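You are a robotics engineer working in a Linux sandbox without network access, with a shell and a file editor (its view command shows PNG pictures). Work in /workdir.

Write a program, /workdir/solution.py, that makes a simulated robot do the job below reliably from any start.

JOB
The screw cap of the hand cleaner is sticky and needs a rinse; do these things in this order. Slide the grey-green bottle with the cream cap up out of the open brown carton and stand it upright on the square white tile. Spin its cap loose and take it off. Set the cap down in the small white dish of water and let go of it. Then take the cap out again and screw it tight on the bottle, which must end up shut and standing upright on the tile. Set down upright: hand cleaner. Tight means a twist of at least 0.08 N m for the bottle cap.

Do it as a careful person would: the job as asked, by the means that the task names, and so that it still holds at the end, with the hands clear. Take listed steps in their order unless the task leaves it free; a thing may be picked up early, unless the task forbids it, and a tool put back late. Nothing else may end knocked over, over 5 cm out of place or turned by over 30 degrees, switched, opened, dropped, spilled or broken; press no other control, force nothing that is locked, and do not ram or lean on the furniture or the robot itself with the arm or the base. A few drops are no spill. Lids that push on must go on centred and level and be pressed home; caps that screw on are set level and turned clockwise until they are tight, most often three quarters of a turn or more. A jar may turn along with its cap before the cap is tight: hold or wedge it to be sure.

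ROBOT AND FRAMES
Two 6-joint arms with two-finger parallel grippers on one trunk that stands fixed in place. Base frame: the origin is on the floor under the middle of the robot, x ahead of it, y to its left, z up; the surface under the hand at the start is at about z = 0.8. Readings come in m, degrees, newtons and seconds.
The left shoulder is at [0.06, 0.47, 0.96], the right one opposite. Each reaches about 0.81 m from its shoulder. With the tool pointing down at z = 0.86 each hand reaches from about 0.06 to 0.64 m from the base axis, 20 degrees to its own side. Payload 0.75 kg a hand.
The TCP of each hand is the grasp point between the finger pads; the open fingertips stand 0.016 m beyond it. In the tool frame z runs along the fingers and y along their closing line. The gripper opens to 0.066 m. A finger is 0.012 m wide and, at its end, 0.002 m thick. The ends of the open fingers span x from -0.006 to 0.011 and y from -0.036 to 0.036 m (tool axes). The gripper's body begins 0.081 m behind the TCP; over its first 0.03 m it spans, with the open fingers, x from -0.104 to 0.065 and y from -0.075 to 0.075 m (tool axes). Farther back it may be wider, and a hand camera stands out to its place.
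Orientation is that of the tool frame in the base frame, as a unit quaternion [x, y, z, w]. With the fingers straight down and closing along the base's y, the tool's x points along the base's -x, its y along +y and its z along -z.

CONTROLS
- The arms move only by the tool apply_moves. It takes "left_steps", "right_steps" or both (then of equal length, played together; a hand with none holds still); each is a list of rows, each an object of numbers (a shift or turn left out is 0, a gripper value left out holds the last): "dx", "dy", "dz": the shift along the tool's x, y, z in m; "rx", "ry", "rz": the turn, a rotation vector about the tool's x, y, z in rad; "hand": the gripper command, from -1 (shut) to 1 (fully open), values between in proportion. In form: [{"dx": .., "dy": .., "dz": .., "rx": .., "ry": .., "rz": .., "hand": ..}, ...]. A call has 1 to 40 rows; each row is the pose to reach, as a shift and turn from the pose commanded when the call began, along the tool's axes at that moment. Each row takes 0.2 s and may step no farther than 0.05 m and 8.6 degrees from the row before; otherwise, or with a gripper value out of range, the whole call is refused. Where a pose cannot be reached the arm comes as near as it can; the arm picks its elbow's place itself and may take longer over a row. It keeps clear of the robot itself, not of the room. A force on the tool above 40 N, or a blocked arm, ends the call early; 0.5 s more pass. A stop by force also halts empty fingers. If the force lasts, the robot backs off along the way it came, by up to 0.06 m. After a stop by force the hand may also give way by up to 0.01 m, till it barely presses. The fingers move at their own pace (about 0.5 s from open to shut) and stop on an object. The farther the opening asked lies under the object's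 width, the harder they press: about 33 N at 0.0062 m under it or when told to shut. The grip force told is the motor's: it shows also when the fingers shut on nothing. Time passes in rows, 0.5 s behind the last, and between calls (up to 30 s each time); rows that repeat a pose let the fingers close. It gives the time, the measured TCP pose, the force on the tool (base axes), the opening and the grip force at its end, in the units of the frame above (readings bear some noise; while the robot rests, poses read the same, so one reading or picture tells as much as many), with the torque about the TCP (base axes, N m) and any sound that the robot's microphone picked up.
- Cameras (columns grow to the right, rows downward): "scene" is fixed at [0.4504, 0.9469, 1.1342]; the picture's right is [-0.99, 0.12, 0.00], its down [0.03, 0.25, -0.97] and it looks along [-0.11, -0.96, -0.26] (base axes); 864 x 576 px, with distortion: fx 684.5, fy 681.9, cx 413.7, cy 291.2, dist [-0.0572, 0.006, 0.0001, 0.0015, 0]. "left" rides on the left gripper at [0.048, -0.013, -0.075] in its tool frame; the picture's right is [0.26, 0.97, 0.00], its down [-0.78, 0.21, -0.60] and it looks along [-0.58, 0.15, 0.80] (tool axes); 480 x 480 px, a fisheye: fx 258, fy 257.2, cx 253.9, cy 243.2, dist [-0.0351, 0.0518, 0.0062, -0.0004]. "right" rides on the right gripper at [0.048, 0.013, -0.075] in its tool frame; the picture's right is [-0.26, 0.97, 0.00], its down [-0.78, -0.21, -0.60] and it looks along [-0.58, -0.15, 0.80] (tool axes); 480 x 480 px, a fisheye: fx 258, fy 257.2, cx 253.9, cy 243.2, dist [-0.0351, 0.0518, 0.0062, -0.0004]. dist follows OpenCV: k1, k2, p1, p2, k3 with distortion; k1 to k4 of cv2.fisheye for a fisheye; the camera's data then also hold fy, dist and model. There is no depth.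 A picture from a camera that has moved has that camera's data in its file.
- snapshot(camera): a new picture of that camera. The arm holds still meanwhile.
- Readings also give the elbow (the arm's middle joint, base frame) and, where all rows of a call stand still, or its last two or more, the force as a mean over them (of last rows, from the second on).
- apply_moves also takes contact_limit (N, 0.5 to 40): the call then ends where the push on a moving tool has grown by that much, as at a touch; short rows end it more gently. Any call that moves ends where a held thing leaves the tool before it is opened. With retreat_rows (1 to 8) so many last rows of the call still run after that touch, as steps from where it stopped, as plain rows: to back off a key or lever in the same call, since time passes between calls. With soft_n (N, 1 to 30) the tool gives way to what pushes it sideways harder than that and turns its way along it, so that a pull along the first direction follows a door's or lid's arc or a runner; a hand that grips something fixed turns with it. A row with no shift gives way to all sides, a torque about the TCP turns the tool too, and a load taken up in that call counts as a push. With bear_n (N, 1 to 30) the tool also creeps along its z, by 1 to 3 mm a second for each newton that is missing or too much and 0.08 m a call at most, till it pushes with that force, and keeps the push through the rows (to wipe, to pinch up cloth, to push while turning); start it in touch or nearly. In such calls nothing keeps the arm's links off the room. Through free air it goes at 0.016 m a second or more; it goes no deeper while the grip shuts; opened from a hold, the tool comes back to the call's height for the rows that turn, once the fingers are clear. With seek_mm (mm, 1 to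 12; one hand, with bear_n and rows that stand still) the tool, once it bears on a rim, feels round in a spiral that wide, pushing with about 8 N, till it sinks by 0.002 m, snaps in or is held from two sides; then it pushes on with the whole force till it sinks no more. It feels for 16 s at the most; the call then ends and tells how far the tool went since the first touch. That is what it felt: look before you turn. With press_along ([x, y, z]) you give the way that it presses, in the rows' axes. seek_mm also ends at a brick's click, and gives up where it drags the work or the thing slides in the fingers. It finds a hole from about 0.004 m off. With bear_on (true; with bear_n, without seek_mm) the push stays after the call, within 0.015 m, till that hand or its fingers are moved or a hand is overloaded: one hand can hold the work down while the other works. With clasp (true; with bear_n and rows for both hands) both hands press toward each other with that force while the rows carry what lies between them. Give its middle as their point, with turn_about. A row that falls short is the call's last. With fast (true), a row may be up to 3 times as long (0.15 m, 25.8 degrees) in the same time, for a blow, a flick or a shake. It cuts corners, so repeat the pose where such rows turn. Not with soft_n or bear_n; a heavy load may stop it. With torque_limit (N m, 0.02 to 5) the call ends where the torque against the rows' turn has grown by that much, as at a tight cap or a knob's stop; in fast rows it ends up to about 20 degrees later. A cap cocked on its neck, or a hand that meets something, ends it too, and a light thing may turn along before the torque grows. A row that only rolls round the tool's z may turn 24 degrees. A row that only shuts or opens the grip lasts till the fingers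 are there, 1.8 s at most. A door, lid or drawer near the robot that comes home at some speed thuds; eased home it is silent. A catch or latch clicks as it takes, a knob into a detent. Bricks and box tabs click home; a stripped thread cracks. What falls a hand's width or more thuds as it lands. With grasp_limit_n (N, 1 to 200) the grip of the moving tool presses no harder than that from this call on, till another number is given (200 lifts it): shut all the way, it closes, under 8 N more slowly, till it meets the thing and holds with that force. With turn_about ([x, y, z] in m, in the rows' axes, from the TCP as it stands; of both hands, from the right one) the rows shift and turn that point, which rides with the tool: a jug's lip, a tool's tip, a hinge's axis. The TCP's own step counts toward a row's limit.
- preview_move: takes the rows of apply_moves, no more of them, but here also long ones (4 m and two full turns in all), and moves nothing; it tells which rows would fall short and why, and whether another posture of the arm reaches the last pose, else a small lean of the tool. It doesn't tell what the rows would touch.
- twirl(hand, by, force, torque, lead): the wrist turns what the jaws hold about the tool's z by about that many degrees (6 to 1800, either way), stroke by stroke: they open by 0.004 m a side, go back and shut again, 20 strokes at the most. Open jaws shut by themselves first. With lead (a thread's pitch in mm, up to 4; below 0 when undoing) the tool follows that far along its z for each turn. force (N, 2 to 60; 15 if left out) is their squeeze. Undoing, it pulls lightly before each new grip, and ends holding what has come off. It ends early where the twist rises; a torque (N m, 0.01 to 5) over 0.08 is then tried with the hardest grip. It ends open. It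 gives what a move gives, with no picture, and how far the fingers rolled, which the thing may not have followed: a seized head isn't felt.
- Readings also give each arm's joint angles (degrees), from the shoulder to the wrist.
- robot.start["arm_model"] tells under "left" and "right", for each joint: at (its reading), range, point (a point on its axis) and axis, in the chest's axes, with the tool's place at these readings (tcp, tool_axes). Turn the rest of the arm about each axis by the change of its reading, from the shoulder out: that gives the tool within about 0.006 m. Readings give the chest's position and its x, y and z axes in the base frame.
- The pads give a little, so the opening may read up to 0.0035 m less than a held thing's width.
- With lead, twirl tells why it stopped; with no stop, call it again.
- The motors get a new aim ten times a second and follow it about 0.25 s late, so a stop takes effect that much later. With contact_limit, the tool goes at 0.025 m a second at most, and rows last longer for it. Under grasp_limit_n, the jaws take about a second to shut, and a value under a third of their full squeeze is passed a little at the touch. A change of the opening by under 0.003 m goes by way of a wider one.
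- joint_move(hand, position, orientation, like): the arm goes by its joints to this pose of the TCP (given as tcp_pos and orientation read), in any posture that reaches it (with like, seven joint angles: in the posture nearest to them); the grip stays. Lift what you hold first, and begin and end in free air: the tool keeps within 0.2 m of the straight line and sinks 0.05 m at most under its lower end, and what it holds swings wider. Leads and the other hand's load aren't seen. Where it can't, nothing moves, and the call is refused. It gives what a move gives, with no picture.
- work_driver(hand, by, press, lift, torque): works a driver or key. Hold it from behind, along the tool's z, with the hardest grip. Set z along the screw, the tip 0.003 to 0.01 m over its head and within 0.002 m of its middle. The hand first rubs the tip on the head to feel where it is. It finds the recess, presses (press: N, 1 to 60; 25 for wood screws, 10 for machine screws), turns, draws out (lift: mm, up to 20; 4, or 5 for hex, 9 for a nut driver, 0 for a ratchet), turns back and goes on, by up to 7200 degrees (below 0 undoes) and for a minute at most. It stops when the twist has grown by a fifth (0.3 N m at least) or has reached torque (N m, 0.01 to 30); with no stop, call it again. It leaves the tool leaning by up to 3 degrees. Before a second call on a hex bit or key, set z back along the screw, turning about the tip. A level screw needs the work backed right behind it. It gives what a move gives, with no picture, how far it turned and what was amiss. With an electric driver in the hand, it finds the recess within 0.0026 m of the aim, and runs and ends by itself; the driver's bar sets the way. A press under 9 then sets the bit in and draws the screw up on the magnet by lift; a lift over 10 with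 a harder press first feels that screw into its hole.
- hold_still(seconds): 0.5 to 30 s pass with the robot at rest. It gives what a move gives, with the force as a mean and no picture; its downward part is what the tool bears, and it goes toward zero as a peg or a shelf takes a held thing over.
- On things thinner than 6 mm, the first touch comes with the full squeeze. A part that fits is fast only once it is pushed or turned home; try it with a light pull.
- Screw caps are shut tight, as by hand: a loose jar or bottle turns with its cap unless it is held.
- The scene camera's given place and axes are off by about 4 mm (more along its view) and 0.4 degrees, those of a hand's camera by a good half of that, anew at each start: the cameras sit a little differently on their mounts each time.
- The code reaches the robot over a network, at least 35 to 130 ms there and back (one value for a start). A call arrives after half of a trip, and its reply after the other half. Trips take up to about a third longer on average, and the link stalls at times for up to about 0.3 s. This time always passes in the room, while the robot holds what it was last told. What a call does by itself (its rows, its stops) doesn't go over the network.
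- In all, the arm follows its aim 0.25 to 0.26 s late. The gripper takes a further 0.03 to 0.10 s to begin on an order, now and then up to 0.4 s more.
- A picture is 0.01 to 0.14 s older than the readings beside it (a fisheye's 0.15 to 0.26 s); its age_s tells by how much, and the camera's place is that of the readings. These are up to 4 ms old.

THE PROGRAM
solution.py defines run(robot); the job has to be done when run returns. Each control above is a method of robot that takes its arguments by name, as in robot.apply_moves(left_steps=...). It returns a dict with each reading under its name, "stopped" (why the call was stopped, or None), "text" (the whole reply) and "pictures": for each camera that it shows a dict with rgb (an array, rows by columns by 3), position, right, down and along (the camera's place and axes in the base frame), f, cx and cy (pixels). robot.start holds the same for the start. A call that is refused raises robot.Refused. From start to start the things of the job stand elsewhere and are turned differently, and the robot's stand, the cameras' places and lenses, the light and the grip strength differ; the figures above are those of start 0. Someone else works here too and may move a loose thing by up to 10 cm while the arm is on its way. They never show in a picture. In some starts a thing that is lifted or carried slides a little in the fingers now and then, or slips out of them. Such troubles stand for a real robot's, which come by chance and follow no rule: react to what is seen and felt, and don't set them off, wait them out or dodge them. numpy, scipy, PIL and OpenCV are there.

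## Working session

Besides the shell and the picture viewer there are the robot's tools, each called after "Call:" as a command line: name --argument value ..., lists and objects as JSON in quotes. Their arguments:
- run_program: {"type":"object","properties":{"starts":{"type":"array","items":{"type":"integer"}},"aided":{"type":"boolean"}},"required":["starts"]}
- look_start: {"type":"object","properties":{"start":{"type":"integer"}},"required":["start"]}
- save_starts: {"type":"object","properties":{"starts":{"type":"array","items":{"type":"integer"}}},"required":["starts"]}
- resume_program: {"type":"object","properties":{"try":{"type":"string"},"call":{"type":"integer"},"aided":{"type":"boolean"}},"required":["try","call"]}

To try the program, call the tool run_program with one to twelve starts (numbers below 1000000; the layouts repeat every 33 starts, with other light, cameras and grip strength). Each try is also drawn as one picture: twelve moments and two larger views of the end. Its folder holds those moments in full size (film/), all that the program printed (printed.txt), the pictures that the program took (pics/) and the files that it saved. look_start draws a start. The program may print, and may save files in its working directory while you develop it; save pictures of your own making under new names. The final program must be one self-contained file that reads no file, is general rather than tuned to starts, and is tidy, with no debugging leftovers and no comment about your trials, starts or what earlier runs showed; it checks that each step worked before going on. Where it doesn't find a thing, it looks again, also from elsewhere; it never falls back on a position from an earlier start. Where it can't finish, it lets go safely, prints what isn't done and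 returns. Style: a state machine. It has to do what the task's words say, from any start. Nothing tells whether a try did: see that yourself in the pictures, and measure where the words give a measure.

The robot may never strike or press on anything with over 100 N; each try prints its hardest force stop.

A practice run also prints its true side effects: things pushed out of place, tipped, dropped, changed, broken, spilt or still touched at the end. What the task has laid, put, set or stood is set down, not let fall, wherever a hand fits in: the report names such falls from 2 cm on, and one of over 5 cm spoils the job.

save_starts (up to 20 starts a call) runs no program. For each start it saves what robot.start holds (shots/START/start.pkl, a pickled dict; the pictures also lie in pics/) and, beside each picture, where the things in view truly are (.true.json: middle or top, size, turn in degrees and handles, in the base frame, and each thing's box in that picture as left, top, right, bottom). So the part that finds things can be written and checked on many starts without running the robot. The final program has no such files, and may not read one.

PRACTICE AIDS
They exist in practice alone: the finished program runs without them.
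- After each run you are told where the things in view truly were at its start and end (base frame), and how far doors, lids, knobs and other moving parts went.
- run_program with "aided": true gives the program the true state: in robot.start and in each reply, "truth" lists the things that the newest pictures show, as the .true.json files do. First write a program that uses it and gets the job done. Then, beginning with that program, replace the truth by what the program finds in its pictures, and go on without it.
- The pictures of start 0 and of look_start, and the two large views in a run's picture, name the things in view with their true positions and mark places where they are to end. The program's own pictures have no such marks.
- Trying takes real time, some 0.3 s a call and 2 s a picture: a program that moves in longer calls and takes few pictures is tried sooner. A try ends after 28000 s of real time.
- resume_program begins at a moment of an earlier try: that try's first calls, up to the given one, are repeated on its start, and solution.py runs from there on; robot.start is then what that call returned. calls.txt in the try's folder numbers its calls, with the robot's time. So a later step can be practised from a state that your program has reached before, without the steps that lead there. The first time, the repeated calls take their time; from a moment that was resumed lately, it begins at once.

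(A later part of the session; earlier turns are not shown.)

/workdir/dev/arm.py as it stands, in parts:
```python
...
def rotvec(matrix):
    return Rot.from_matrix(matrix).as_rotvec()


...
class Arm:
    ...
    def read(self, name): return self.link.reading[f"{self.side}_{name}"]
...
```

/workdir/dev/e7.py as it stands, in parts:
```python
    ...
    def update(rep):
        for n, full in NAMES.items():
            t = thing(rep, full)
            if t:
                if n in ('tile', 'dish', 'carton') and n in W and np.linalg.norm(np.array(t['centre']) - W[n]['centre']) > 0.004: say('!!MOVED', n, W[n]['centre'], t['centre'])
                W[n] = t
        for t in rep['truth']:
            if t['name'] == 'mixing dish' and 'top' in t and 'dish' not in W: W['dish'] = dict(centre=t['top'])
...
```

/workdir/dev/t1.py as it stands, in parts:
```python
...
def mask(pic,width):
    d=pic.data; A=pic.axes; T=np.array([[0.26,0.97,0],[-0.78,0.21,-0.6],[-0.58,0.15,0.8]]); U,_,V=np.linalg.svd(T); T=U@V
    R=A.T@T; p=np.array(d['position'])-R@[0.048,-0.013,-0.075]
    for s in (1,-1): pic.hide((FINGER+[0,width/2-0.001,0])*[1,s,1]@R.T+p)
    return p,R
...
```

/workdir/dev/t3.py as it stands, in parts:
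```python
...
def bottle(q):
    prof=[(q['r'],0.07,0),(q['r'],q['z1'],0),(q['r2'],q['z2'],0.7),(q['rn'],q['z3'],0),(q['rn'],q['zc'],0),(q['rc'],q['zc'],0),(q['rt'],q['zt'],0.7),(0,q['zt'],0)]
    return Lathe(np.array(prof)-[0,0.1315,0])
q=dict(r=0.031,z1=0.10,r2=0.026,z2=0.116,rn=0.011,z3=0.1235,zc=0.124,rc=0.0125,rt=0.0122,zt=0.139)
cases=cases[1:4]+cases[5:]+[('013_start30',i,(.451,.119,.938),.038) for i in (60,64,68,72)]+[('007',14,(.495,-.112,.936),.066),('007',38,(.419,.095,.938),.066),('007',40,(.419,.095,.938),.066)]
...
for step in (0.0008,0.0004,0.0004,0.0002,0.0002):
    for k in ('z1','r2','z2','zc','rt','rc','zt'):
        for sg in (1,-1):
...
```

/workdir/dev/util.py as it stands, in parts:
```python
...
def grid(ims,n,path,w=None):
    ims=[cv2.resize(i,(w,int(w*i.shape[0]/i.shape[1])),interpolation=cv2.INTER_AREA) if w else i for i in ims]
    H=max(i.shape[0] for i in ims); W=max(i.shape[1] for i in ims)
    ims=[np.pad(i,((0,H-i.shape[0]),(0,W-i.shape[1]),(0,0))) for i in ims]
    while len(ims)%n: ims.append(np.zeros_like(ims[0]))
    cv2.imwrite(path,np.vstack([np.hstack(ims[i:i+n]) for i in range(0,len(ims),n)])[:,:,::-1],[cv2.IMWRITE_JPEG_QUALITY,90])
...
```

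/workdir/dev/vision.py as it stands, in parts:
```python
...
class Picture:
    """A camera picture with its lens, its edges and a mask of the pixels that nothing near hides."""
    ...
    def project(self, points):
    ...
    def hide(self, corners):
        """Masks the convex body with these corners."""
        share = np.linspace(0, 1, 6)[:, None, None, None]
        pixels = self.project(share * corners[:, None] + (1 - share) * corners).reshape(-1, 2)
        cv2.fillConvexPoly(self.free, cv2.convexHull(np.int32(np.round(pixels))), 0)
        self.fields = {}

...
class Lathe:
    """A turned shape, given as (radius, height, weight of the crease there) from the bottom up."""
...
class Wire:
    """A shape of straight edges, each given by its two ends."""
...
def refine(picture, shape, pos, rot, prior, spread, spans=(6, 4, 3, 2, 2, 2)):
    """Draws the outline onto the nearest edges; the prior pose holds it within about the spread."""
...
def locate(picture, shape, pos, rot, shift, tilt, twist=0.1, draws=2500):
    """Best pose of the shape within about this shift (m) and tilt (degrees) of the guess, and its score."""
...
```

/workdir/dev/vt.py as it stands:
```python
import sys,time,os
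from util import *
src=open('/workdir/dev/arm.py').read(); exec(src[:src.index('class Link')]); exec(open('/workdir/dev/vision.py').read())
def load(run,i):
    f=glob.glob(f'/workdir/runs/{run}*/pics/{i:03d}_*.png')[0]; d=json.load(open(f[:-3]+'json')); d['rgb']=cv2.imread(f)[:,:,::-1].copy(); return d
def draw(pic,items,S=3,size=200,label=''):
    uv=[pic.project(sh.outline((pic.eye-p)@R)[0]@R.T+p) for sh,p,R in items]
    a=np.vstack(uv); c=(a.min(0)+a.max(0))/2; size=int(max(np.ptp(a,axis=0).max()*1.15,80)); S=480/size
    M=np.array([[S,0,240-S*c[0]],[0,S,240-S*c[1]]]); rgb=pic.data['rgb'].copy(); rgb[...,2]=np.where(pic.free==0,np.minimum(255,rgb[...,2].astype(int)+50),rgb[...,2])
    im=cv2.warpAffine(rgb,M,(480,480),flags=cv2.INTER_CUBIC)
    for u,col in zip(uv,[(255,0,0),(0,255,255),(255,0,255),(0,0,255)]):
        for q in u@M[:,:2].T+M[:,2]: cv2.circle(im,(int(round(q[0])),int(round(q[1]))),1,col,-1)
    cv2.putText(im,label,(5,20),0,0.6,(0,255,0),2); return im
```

View /workdir/v/a.jpg

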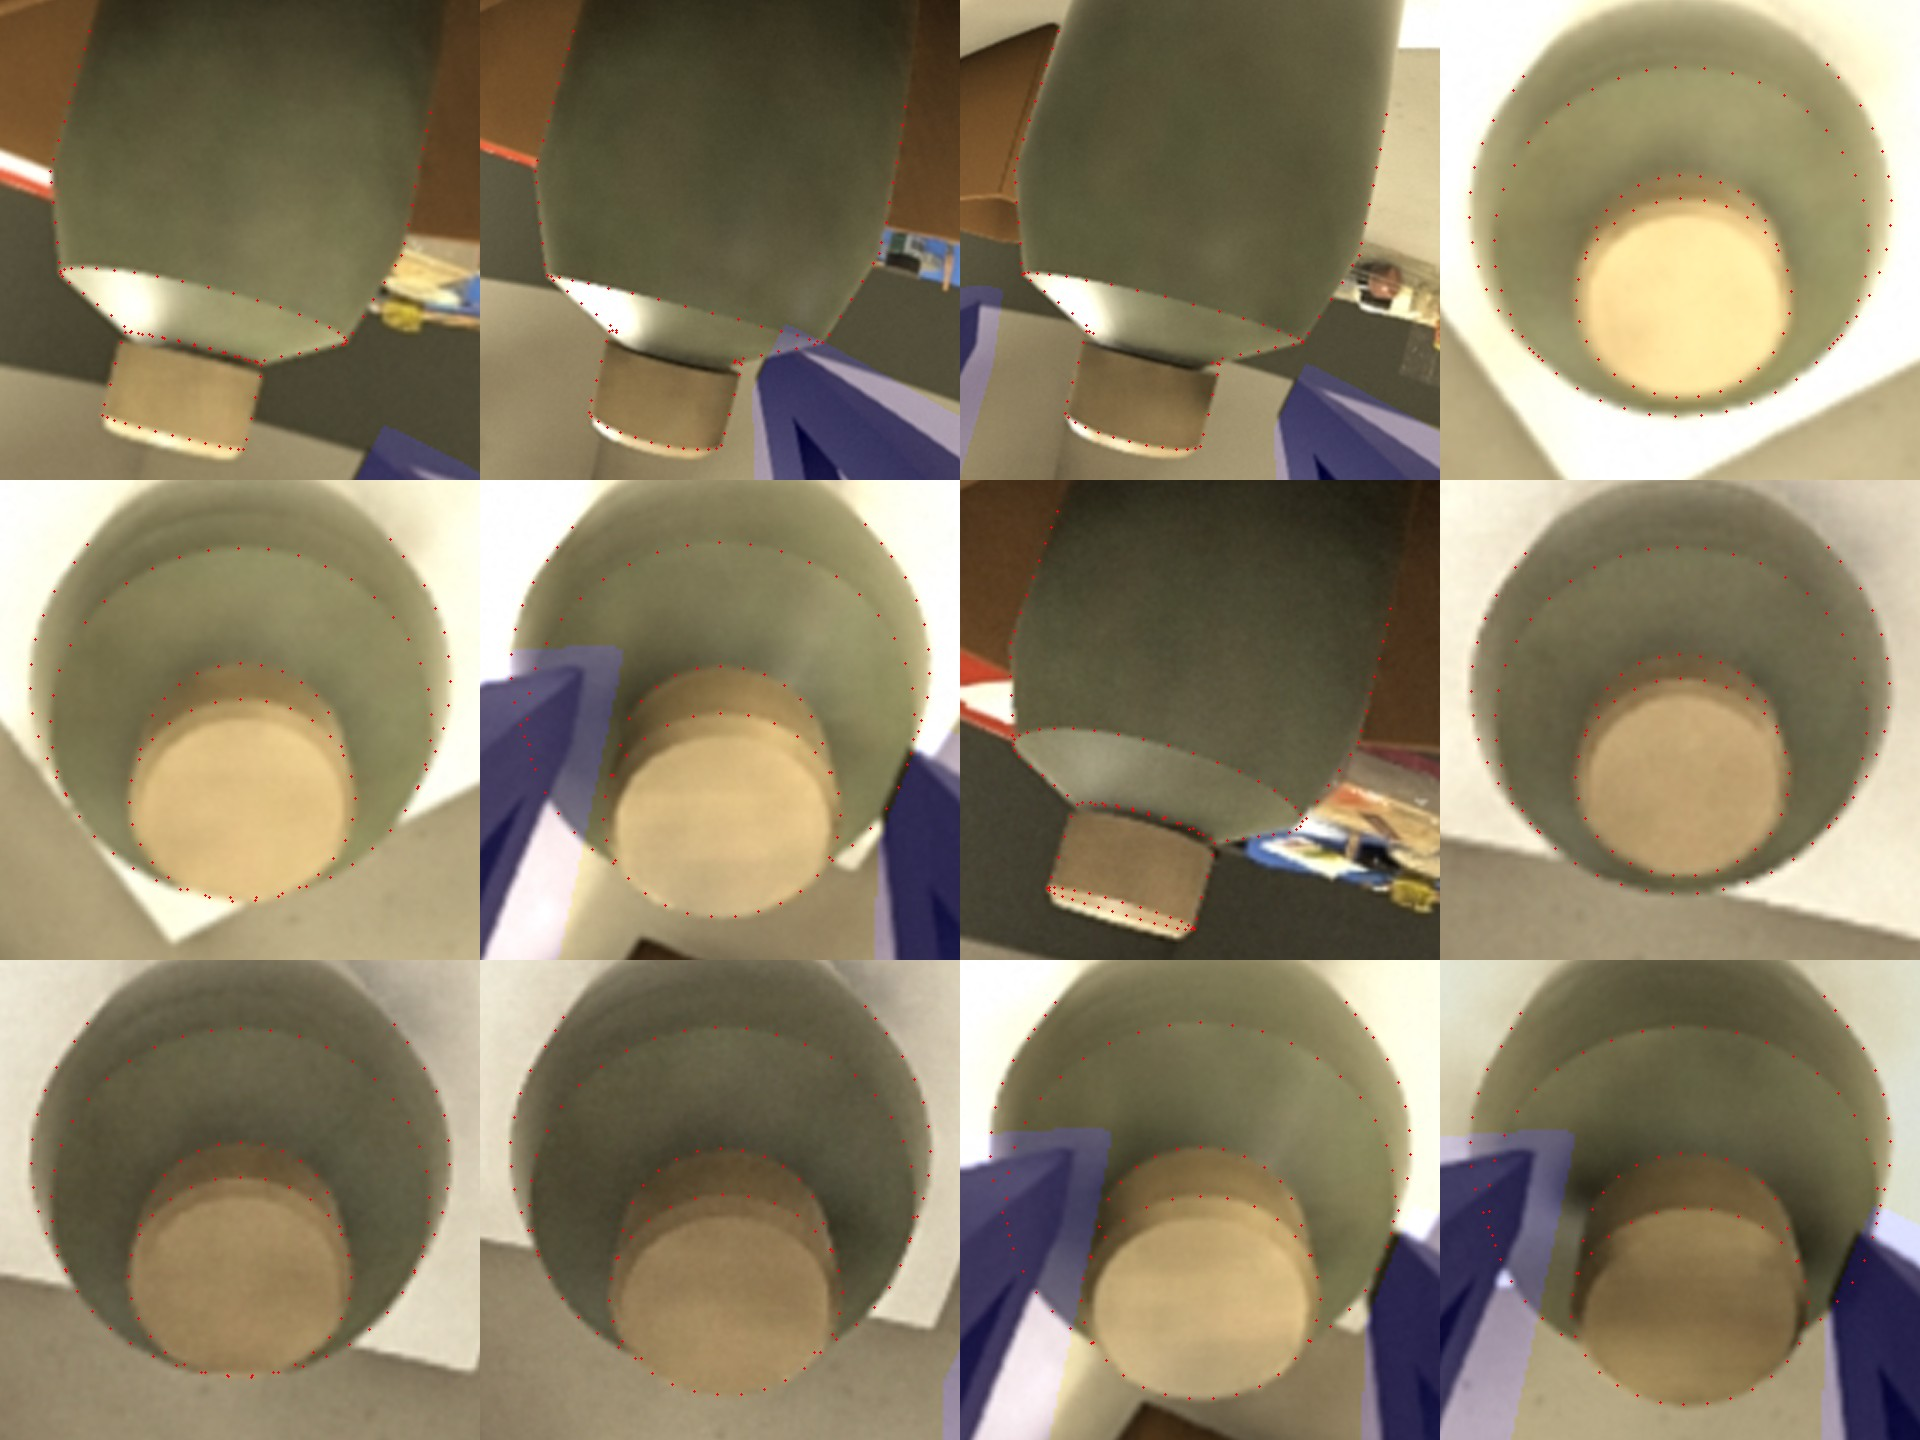

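```bash
cd /workdir/dev; python - <<'E'
s=open('t3.py').read()
s=s.replace("(q['rt'],q['zt'],0.7),(0,q['zt'],0)]","(q['rb'],q['zb'],0.4),(q['rt'],q['zt'],0.5),(0,q['zt'],0)]")
s=s.replace("q=dict(r=0.031,z1=0.10,r2=0.026,z2=0.116,rn=0.011,z3=0.1235,zc=0.124,rc=0.0125,rt=0.0122,zt=0.139)","q=dict(r=0.031,z1=0.0985,r2=0.0252,z2=0.1155,rn=0.011,z3=0.1235,zc=0.124,rc=0.0125,rb=0.0125,zb=0.1375,rt=0.0115,zt=0.1395)")
s=s.replace("('z1','r2','z2','zc','rt','rc','zt')","('z1','r2','z2','zc','rt','rc','rb','zb','rn')")
open('t3.py','w').write(s)
E
python t3.py; cat > t4.py <<'E'
from vt import *
ims=[]; acc=[]
for s in range(33):
    im=cv2.imread(f'/workdir/shots/{s}/pics/000_left.png')[:,:,::-1]; d=json.load(open(f'/workdir/shots/{s}/pics/000_left.json')); acc.append(im.astype(float))
    st=pickle.load(open(f'/workdir/shots/{s}/start.pkl','rb')); R=Rot.from_quat(st['left_orientation']).as_matrix()
    if s<4: print(np.round(R.T@(np.array(d['position'])-st['left_tcp_pos']),4),np.round(np.array([d['right'],d['down'],d['along']])@R,3).tolist(),d['f'],d['cx'],d['cy'],st['left_width'])
    if s<7: ims.append(cv2.resize(im[150:330,60:420],(960,480),interpolation=cv2.INTER_CUBIC))
ims.append(cv2.resize(np.uint8(np.mean(acc,0))[150:330,60:420],(960,480),interpolation=cv2.INTER_CUBIC))
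grid(ims,2,'/workdir/v/b.jpg',800)
E
python t4.py
```

```text
0.5821113110024664
0.408 {'r': 31.0, 'z1': 97.7, 'r2': 25.2, 'z2': 114.7, 'rn': 10.7, 'z3': 123.5, 'zc': 124.0, 'rc': 12.5, 'rb': 12.5, 'zb': 137.5, 'rt': 11.2, 'zt': 139.5}
0.374 {'r': 31.0, 'z1': 97.7, 'r2': 25.2, 'z2': 114.7, 'rn': 9.9, 'z3': 123.9, 'zc': 124.4, 'rc': 12.5, 'rb': 12.5, 'zb': 137.5, 'rt': 11.2, 'zt': 139.5}
0.374 {'r': 31.0, 'z1': 97.7, 'r2': 25.2, 'z2': 114.7, 'rn': 9.9, 'z3': 123.9, 'zc': 124.4, 'rc': 12.5, 'rb': 12.5, 'zb': 137.5, 'rt': 11.2, 'zt': 139.5}
0.35 {'r': 31.0, 'z1': 97.7, 'r2': 25.2, 'z2': 114.9, 'rn': 9.9, 'z3': 123.9, 'zc': 124.4, 'rc': 12.6, 'rb': 12.5, 'zb': 137.3, 'rt': 11.2, 'zt': 139.5}
0.34 {'r': 31.0, 'z1': 97.7, 'r2': 25.2, 'z2': 114.9, 'rn': 10.0, 'z3': 123.9, 'zc': 124.4, 'rc': 12.6, 'rb': 12.6, 'zb': 137.3, 'rt': 11.2, 'zt': 139.5}
12 [3.7 6.4 3.2] [-0.8 -0.2  0. ]
18 [3.7 6.9 2.3] [-0.6 -0.1 -0. ]
36 [3.2 7.9 2.6] [-0.2 -0.3  0. ]
43 [-4.1 -6.3 -1.2] [-2.   1.7  0. ]
47 [-3.6 -4.4 -0.3] [-1.9  1.6 -0. ]
52 [-4.1 -3.1 -0. ] [-1.8  1.4 -0. ]
7 [ 4.8 -1.1 -4. ] [ 1.5 -2.  -0. ]
45 [ 1.5 -0.8 -6. ] [ 0.3  0.2 -0. ]
50 [ 1.6 -0.5 -6. ] [0.3 0.3 0. ]
55 [ 1.5  0.  -5.7] [ 0.4  0.4 -0. ]
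60 [-6.1 -7.9 -0.2] [-1.7  1.5  0. ]
64 [-3.  -7.3 -0. ] [-2.3  1.4  0. ]
68 [-5.2 -6.7  0.5] [-1.7  1.5 -0. ]
72 [-2.  -5.4 -0.2] [-2.3  1.5 -0. ]
14 [ 3.2 -1.9 -3.8] [ 1.7 -1.8 -0. ]
38 [ 3.3 -0.9 -2.8] [ 1.8 -1.5  0. ]
40 [ 2.5 -1.  -3.1] [ 1.6 -1.6 -0. ]
[ 0.0487 -0.0122 -0.0754] [[0.255, 0.967, 0.001], [-0.776, 0.205, -0.596], [-0.577, 0.151, 0.803]] 258.0 253.9 243.2 0.0659
[ 0.0473 -0.0133 -0.0752] [[0.256, 0.967, -0.0], [-0.774, 0.205, -0.599], [-0.579, 0.154, 0.801]] 258.0 253.9 243.2 0.066
[ 0.0472 -0.014  -0.0751] [[0.254, 0.967, -0.0], [-0.775, 0.203, -0.598], [-0.578, 0.152, 0.802]] 258.0 253.9 243.2 0.0659
[ 0.0465 -0.0132 -0.0754] [[0.255, 0.967, -0.001], [-0.775, 0.204, -0.598], [-0.578, 0.153, 0.801]] 258.0 253.9 243.2 0.0659
```

View /workdir/v/b.jpg

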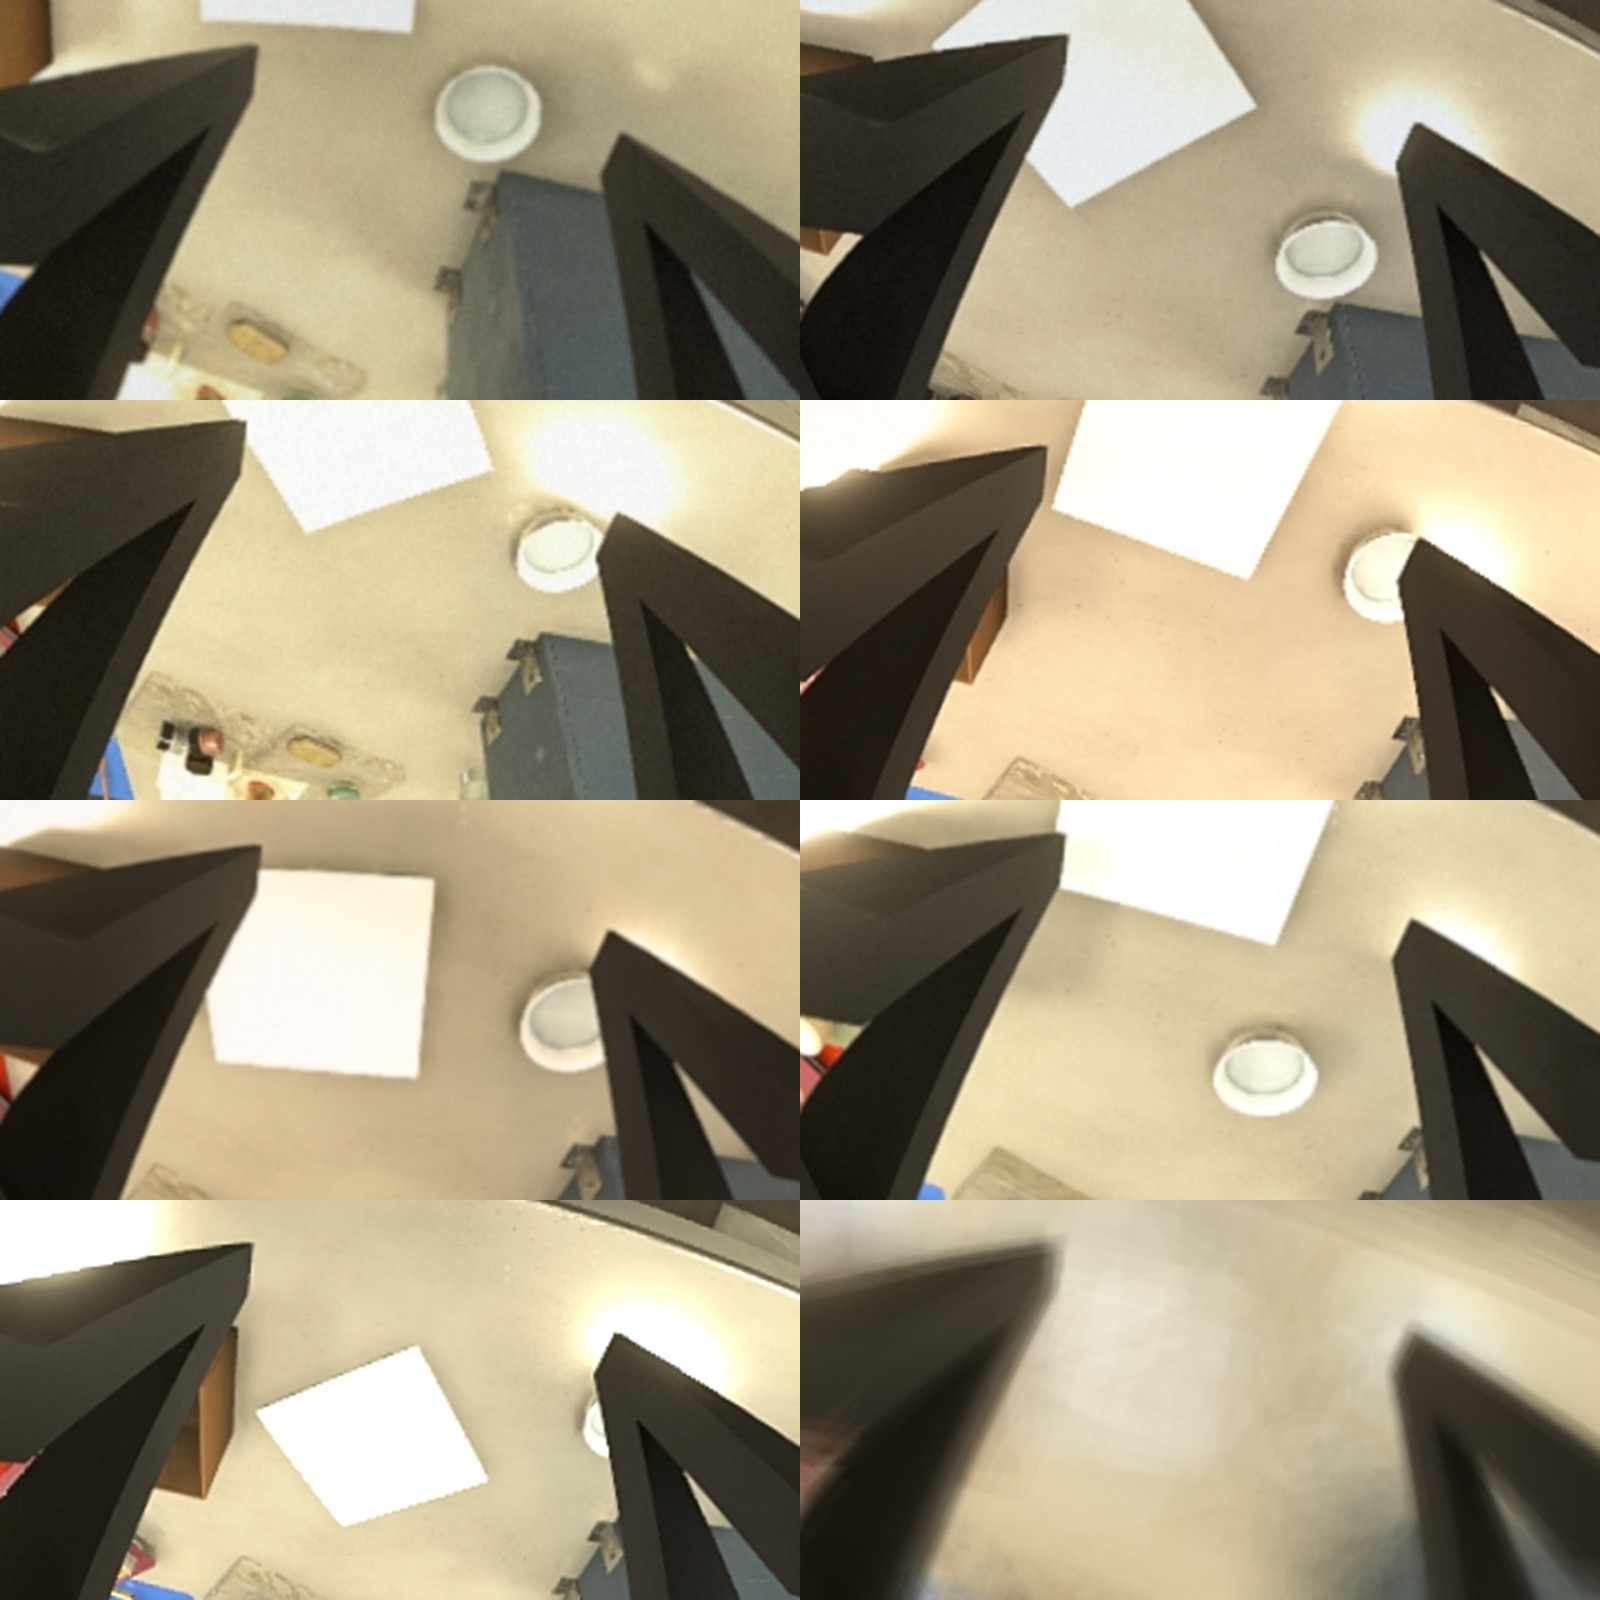

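```bash
cd /workdir/dev; cat > t5.py <<'E'
from vt import *
def fingers(q,w):
    segs=[]
    for s in (1,-1):
        a,b=(q['xa'],s*w/2,q['zt']),(q['xb'],s*w/2,q['zt'])
        segs+=[(a,(q['xa2'],s*w/2,-0.02)),(a,b),((q['xb'],s*(w/2+q['t0']),q['zt']),(q['xb2'],s*(w/2+q['t1']),-0.008))]
    return Wire(segs,0.0015)
q=dict(xa=-0.002,xb=0.008,zt=0.016,xa2=-0.017,xb2=0.018,t0=0.001,t1=0.01)
D=[]
for s in range(33):
    st=pickle.load(open(f'/workdir/shots/{s}/start.pkl','rb'))
    for side in ('left','right'):
        d=json.load(open(f'/workdir/shots/{s}/pics/000_{side}.json')); d['rgb']=cv2.imread(f'/workdir/shots/{s}/pics/000_{side}.png')[:,:,::-1].copy()
        D.append([Picture(d),np.array(st[side+'_tcp_pos']),Rot.from_quat(st[side+'_orientation']).as_matrix(),st[side+'_width']])
if __name__=='__main__':
    # hand-picked corners on the mean picture, back-projected
    pic,p,R,w=D[0]
    from scipy.optimize import least_squares
    for name,uv,y in [('Ltip near',(60+257*0.45,150+42*0.45),-.033),('Ltip far',(60+255*0.45,150+85*0.45),-.033),('Lfar',(60+110*0.45,150+385*0.45),-.033),('Rtip near',(60+612*0.45,150+125*0.45),.033),('Rtip far',(60+594*0.45,150+167*0.45),.033),('Rfar',(60+628*0.45,150+395*0.45),.033)]:
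        r=least_squares(lambda x: pic.project(p+R@[x[0],y,x[1]])-uv,[0,0]); print(name,np.round(r.x*1000,1))
    for name,uv,z in [('Lnear',(60+100*0.45,150+72*0.45),-.008),('Rnear',(60+780*0.45,150+228*0.45),-.008)]:
        for y in (0.04,0.045,0.05):
            r=least_squares(lambda x: pic.project(p+R@[x[0],y*(1 if name[0]=='R' else -1),x[1]])-uv,[0,0]); print(name,y,np.round(r.x*1000,1))
E
python t5.py
```

```text
Ltip near [ 9.9 15.8]
Ltip far [ 0.  18.6]
Lfar [ -3.7 -45.5]
Rtip near [10.1 16.3]
Rtip far [ 0.8 15.5]
Rfar [ -9.8 -30. ]
Lnear 0.04 [ 21.8 -26.8]
Lnear 0.045 [ 17.  -18.1]
Lnear 0.05 [12.1 -9.4]
Rnear 0.04 [ 21.9 -27. ]
Rnear 0.045 [ 19.3 -22.4]
Rnear 0.05 [ 16.8 -17.7]
```

```bash
cd /workdir/dev; cat > t6.py <<'E'
from t5 import *
st=pickle.load(open('/workdir/shots/0/start.pkl','rb')); m=st['arm_model']['left']; A=np.array(m['tool_axes'])
print('roll point in tool',np.round(A@(np.array(m['point'][6])-m['tcp']),4),np.round(A@m['axis'][6],3))
q=dict(xa=0.0003,xb=0.010,zt=0.016,xa2=-0.007,xb2=0.0165,t0=0.0005,t1=0.004)
spread=np.r_[[0.002]*3,np.radians([0.2]*3)]
P=[locate(d[0],fingers(q,d[3]),d[1],d[2],0.002,0.2,0.2,draws=600) for d in D]; print(np.round([p[2] for p in P],2))
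P=[list(p[:2]) for p in P]
def cost(q,keep=False):
    c=0; off=[]
    for d,p in zip(D,P):
        pos,R=refine(d[0],fingers(q,d[3]),*p,(d[1],d[2]),spread,spans=(2,2)); _,_,_,m,w=refine.debug
        c+=(w*np.log1p((m/0.5)**2)).sum()/w.sum(); off.append(d[2].T@(pos-d[1]))
        if keep: p[:]=pos,R
    cost.off=np.array(off); return c/len(D)+0.02*np.sum((cost.off.mean(0)*1000)**2)
best=cost(q,True); print(best)
for step in (0.0008,0.0004,0.0004,0.0002,0.0002):
    for k in list(q)+['all']:
        for sg in (1,-1):
            while True:
                q2={**q,**({k:q[k]+sg*step} if k!='all' else {j:q[j]+sg*step for j in ('xa','xb','xa2','xb2')})}; c=cost(q2)
                if c<best-1e-3: q=q2; best=cost(q,True)
                else: break
    print(round(best,3),{k:round(v*1000,1) for k,v in q.items()})
cost(q); print(np.round(cost.off.mean(0)*1000,2),np.round(cost.off.std(0)*1000,2), np.round(cost.off[::2].mean(0)*1000,2))
grid([draw(d[0],[(fingers(q,d[3]),*p)]) for d,p in list(zip(D,P))[:8]],4,'/workdir/v/a.jpg')
E
time python t6.py
```

```text
roll point in tool [-0.      0.0001 -0.095 ] [-0.001  0.    -1.   ]
[0.93 0.88 0.96 0.83 0.96 0.95 0.91 0.88 0.96 0.88 0.95 0.97 0.92 0.94
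 0.92 0.9  0.97 0.93 0.94 0.91 0.95 0.87 0.9  0.85 0.94 0.93 0.97 0.87
 0.94 0.93 0.88 0.85 0.95 0.87 0.96 0.9  0.96 0.87 0.93 0.88 0.95 0.95
 0.97 0.94 0.95 0.87 0.96 0.94 0.96 0.88 0.93 0.8  0.96 0.95 0.95 0.91
 0.94 0.95 0.97 0.88 0.95 0.96 0.94 0.85 0.94 0.82]
0.637770617798485
0.546 {'xa': -0.5, 'xb': 9.2, 'zt': 15.2, 'xa2': -7.8, 'xb2': 15.7, 't0': 0.5, 't1': 4.8}
0.539 {'xa': -0.9, 'xb': 8.8, 'zt': 15.6, 'xa2': -8.2, 'xb2': 15.3, 't0': 0.5, 't1': 5.2}
0.534 {'xa': -0.9, 'xb': 8.8, 'zt': 15.6, 'xa2': -8.2, 'xb2': 15.3, 't0': 0.9, 't1': 5.2}
0.527 {'xa': -0.9, 'xb': 8.8, 'zt': 15.8, 'xa2': -8.2, 'xb2': 15.3, 't0': 0.9, 't1': 5.6}
0.525 {'xa': -0.9, 'xb': 8.8, 'zt': 16.0, 'xa2': -8.2, 'xb2': 15.3, 't0': 0.9, 't1': 5.6}
[ 0.19 -0.02  0.02] [1.51 1.7  2.05] [ 0.22 -0.8  -0.29]
real	0m22.007s
user	0m21.057s
sys	0m0.998s
```

View /workdir/v/a.jpg

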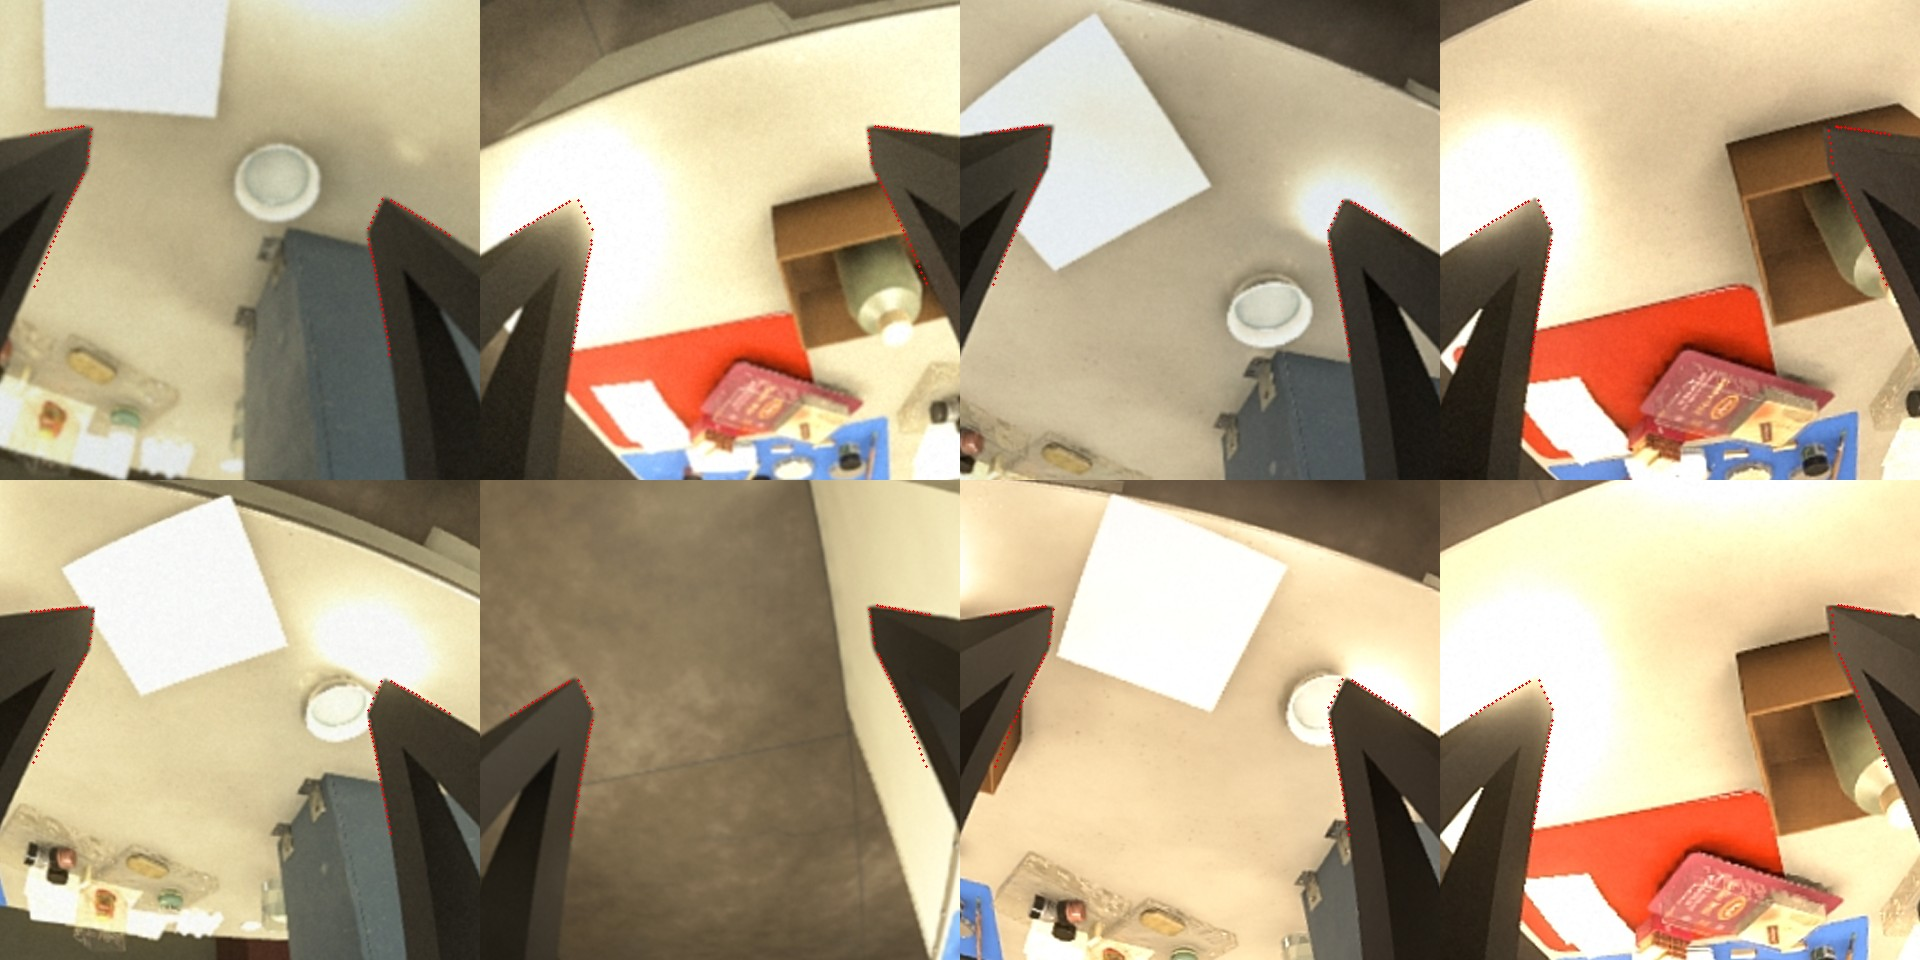

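```bash
cd /workdir/dev; python - <<'E'
s=open('t5.py').read()
s=s.replace("a,b=(q['xa'],s*w/2,q['zt']),(q['xb'],s*w/2,q['zt'])","a,b=(q['xa'],s*(w/2+q['y0']),q['zt']),(q['xb'],s*(w/2+q['y0']),q['zt'])").replace("(q['xa2'],s*w/2,-0.02)","(q['xa2'],s*(w/2+q['y2']),-0.02)")
open('t5.py','w').write(s)
s=open('t6.py').read()
s=s.replace("q=dict(xa=0.0003,xb=0.010,zt=0.016,xa2=-0.007,xb2=0.0165,t0=0.0005,t1=0.004)","q=dict(xa=0.0,xb=0.0095,zt=0.016,xa2=-0.010,xb2=0.0165,t0=0.001,t1=0.006,y0=0.0,y2=0.002)").replace("(0.0008,0.0004,0.0004,0.0002,0.0002)","(0.0008,0.0004,0.0004,0.0002,0.0002,0.0002,0.0001,0.0001)")
s=s.replace("for k in list(q)+['all']:","for k in list(q)+['all','far','near']:").replace("{j:q[j]+sg*step for j in ('xa','xb','xa2','xb2')})","{j:q[j]+sg*step for j in ('xa','xb','xa2','xb2')}) if k not in ('far','near') else {}}; q2.update({'xa2':q['xa2']-sg*step*2,'y2':q['y2']+sg*step} if k=='far' else {'xb2':q['xb2']-sg*step*.3,'t1':q['t1']+sg*step} if k=='near' else {}); q2={**q2")
s=s.replace("q2={**q,**({k:q[k]+sg*step} if k!='all' else","q2={**q,**({} if k in ('far','near') else {k:q[k]+sg*step} if k!='all' else").replace(") if k not in ('far','near') else {}}",")}")
open('t6.py','w').write(s)
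E
python t6.py | tail -4
```

```text
0.153 {'xa': -0.8, 'xb': 9.5, 'zt': 16.0, 'xa2': -12.8, 'xb2': 14.0, 't0': 0.2, 't1': 11.6, 'y0': 0.0, 'y2': 3.0}
0.151 {'xa': -0.8, 'xb': 9.5, 'zt': 16.0, 'xa2': -12.8, 'xb2': 14.0, 't0': 0.2, 't1': 11.6, 'y0': -0.1, 'y2': 3.0}
0.148 {'xa': -0.7, 'xb': 9.5, 'zt': 16.0, 'xa2': -12.9, 'xb2': 14.0, 't0': 0.2, 't1': 11.6, 'y0': -0.1, 'y2': 3.0}
[-0.26  0.01  0.06] [1.55 1.68 2.26] [-0.27 -0.45 -0.15]
```

```bash
cd /workdir/dev; cat > t7.py <<'E'
from t1 import *
def dish(q):
    return Lathe([(0,0,0),(q['rf'],0,0),(q['rm'],q['zm'],0),(q['r'],0.027,1),(q['ri'],0.027,0.4),(q['rw'],q['zw'],0.8),(0,q['zw'],0)],solid=False)
q=dict(rf=0.024,rm=0.031,zm=0.012,r=0.036,ri=0.034,rw=0.029,zw=0.014)
cases=[('010',i,(.507,.289,.8),w) for i,w in ((152,.024),(155,.024),(159,.024),(166,.038),(170,.038),(177,.038))]
D=[]
for run,i,p,w in cases:
    pic=Picture(load(run,i)); tp,R=mask(pic,w)
    if w<0.03: pic.hide(np.array([[.014*np.cos(a),.014*np.sin(a),z] for a in np.arange(12)*np.pi/6 for z in (0.002,0.019)])@R.T+tp)
    pos,R,s=locate(pic,dish(q),np.array(p),np.eye(3),0.008,1.5); D.append([pic,np.array(p),pos,R]); print(s)
for s,cam in ((0,'left'),(1,'left'),(5,'left'),(0,'scene'),(1,'scene'),(4,'scene')):
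    d=json.load(open(f'/workdir/shots/{s}/pics/000_{cam}.json')); d['rgb']=cv2.imread(f'/workdir/shots/{s}/pics/000_{cam}.png')[:,:,::-1].copy()
    p=np.array([t for t in json.load(open(f'/workdir/shots/{s}/pics/000_{cam}.true.json'))['things'] if t['name']=='mixing dish'][0].get('top') )*[1,1,0]+[0,0,.8]
    pic=Picture(d); pos,R,sc=locate(pic,dish(q),p,np.eye(3),0.012,1.5); D.append([pic,p,pos,R]); print(sc)
spread=np.r_[[0.01]*3,np.radians([1.5,1.5,0.1])]
def cost(q,keep=False):
    B=dish(q); c=0
    for d in D:
        pos,R=refine(d[0],B,d[2],d[3],(d[1],np.eye(3)),spread,spans=(3,2,2)); _,_,_,m,w=refine.debug
        c+=(w*np.log1p((m/0.5)**2)).sum()/w.sum()
        if keep: d[2:]=pos,R
    return c/len(D)
best=cost(q,True); print(best)
for step in (0.0016,0.0008,0.0004,0.0004,0.0002,0.0002):
    for k in ('rf','rm','zm','ri','rw','zw'):
        for sg in (1,-1):
            while True:
                q2={**q,k:q[k]+sg*step*(0.5 if k[0]=='r' else 1)}; c=cost(q2)
                if c<best-1e-3: q=q2; best=cost(q,True)
                else: break
    print(round(best,3),{k:round(v*1000,1) for k,v in q.items()})
B=dish(q)
for d in D: print(np.round((d[2]-d[1])*1000,1),np.round(np.degrees(rotvec(d[3])),1))
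grid([draw(d[0],[(B,d[2],d[3])]) for d in D[:12]],4,'/workdir/v/a.jpg')
E
python t7.py
```

```text
0.8786407363792165
0.8626493718520899
0.7716089020243273
0.6128718609497635
0.7659751447692393
0.6251625425050524
0.858778253082479
0.8269305114180104
0.8358793691898763
0.5896756884458615
0.608615910898128
0.5918534620505154
0.7953413072182579
0.428 {'rf': 25.6, 'rm': 31.8, 'zm': 12.0, 'r': 36.0, 'ri': 36.4, 'rw': 27.4, 'zw': 14.0}
0.428 {'rf': 25.6, 'rm': 31.8, 'zm': 12.0, 'r': 36.0, 'ri': 36.4, 'rw': 27.4, 'zw': 14.0}
0.428 {'rf': 25.6, 'rm': 31.8, 'zm': 12.0, 'r': 36.0, 'ri': 36.4, 'rw': 27.4, 'zw': 14.0}
0.428 {'rf': 25.6, 'rm': 31.8, 'zm': 12.0, 'r': 36.0, 'ri': 36.4, 'rw': 27.4, 'zw': 14.0}
0.421 {'rf': 25.6, 'rm': 31.8, 'zm': 12.0, 'r': 36.0, 'ri': 36.4, 'rw': 27.3, 'zw': 14.0}
0.416 {'rf': 25.6, 'rm': 31.7, 'zm': 12.0, 'r': 36.0, 'ri': 36.3, 'rw': 27.3, 'zw': 14.0}
[ 0.8 -0.6 -7.2] [-0.   0.3 -0. ]
[ 0.7  0.3 -5.6] [-0.2  0.4 -0. ]
[ 0.5  0.9 -4.9] [ 0.1  0.5 -0. ]
[-0.1 -0.  -4.9] [0.2 0.3 0. ]
[-0.2 -0.6 -4.8] [-0.4  0.   0. ]
[-1.6 -0.7 -4.9] [ 0.   0.4 -0. ]
[-4.   9.1  5.7] [ 0.4 -0.9 -0. ]
[ 4.5 -9.  -4.6] [ 0.4 -0.3  0. ]
[ 3.  -2.   0.6] [ 0.9 -0.5  0. ]
[ 1.1 -3.  -1.7] [-0.6 -0.2  0. ]
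[-8.2 -4.4  2.6] [-0.1  0.6 -0. ]
[-4.3  0.1 -3.4] [0.1 0.2 0. ]
```

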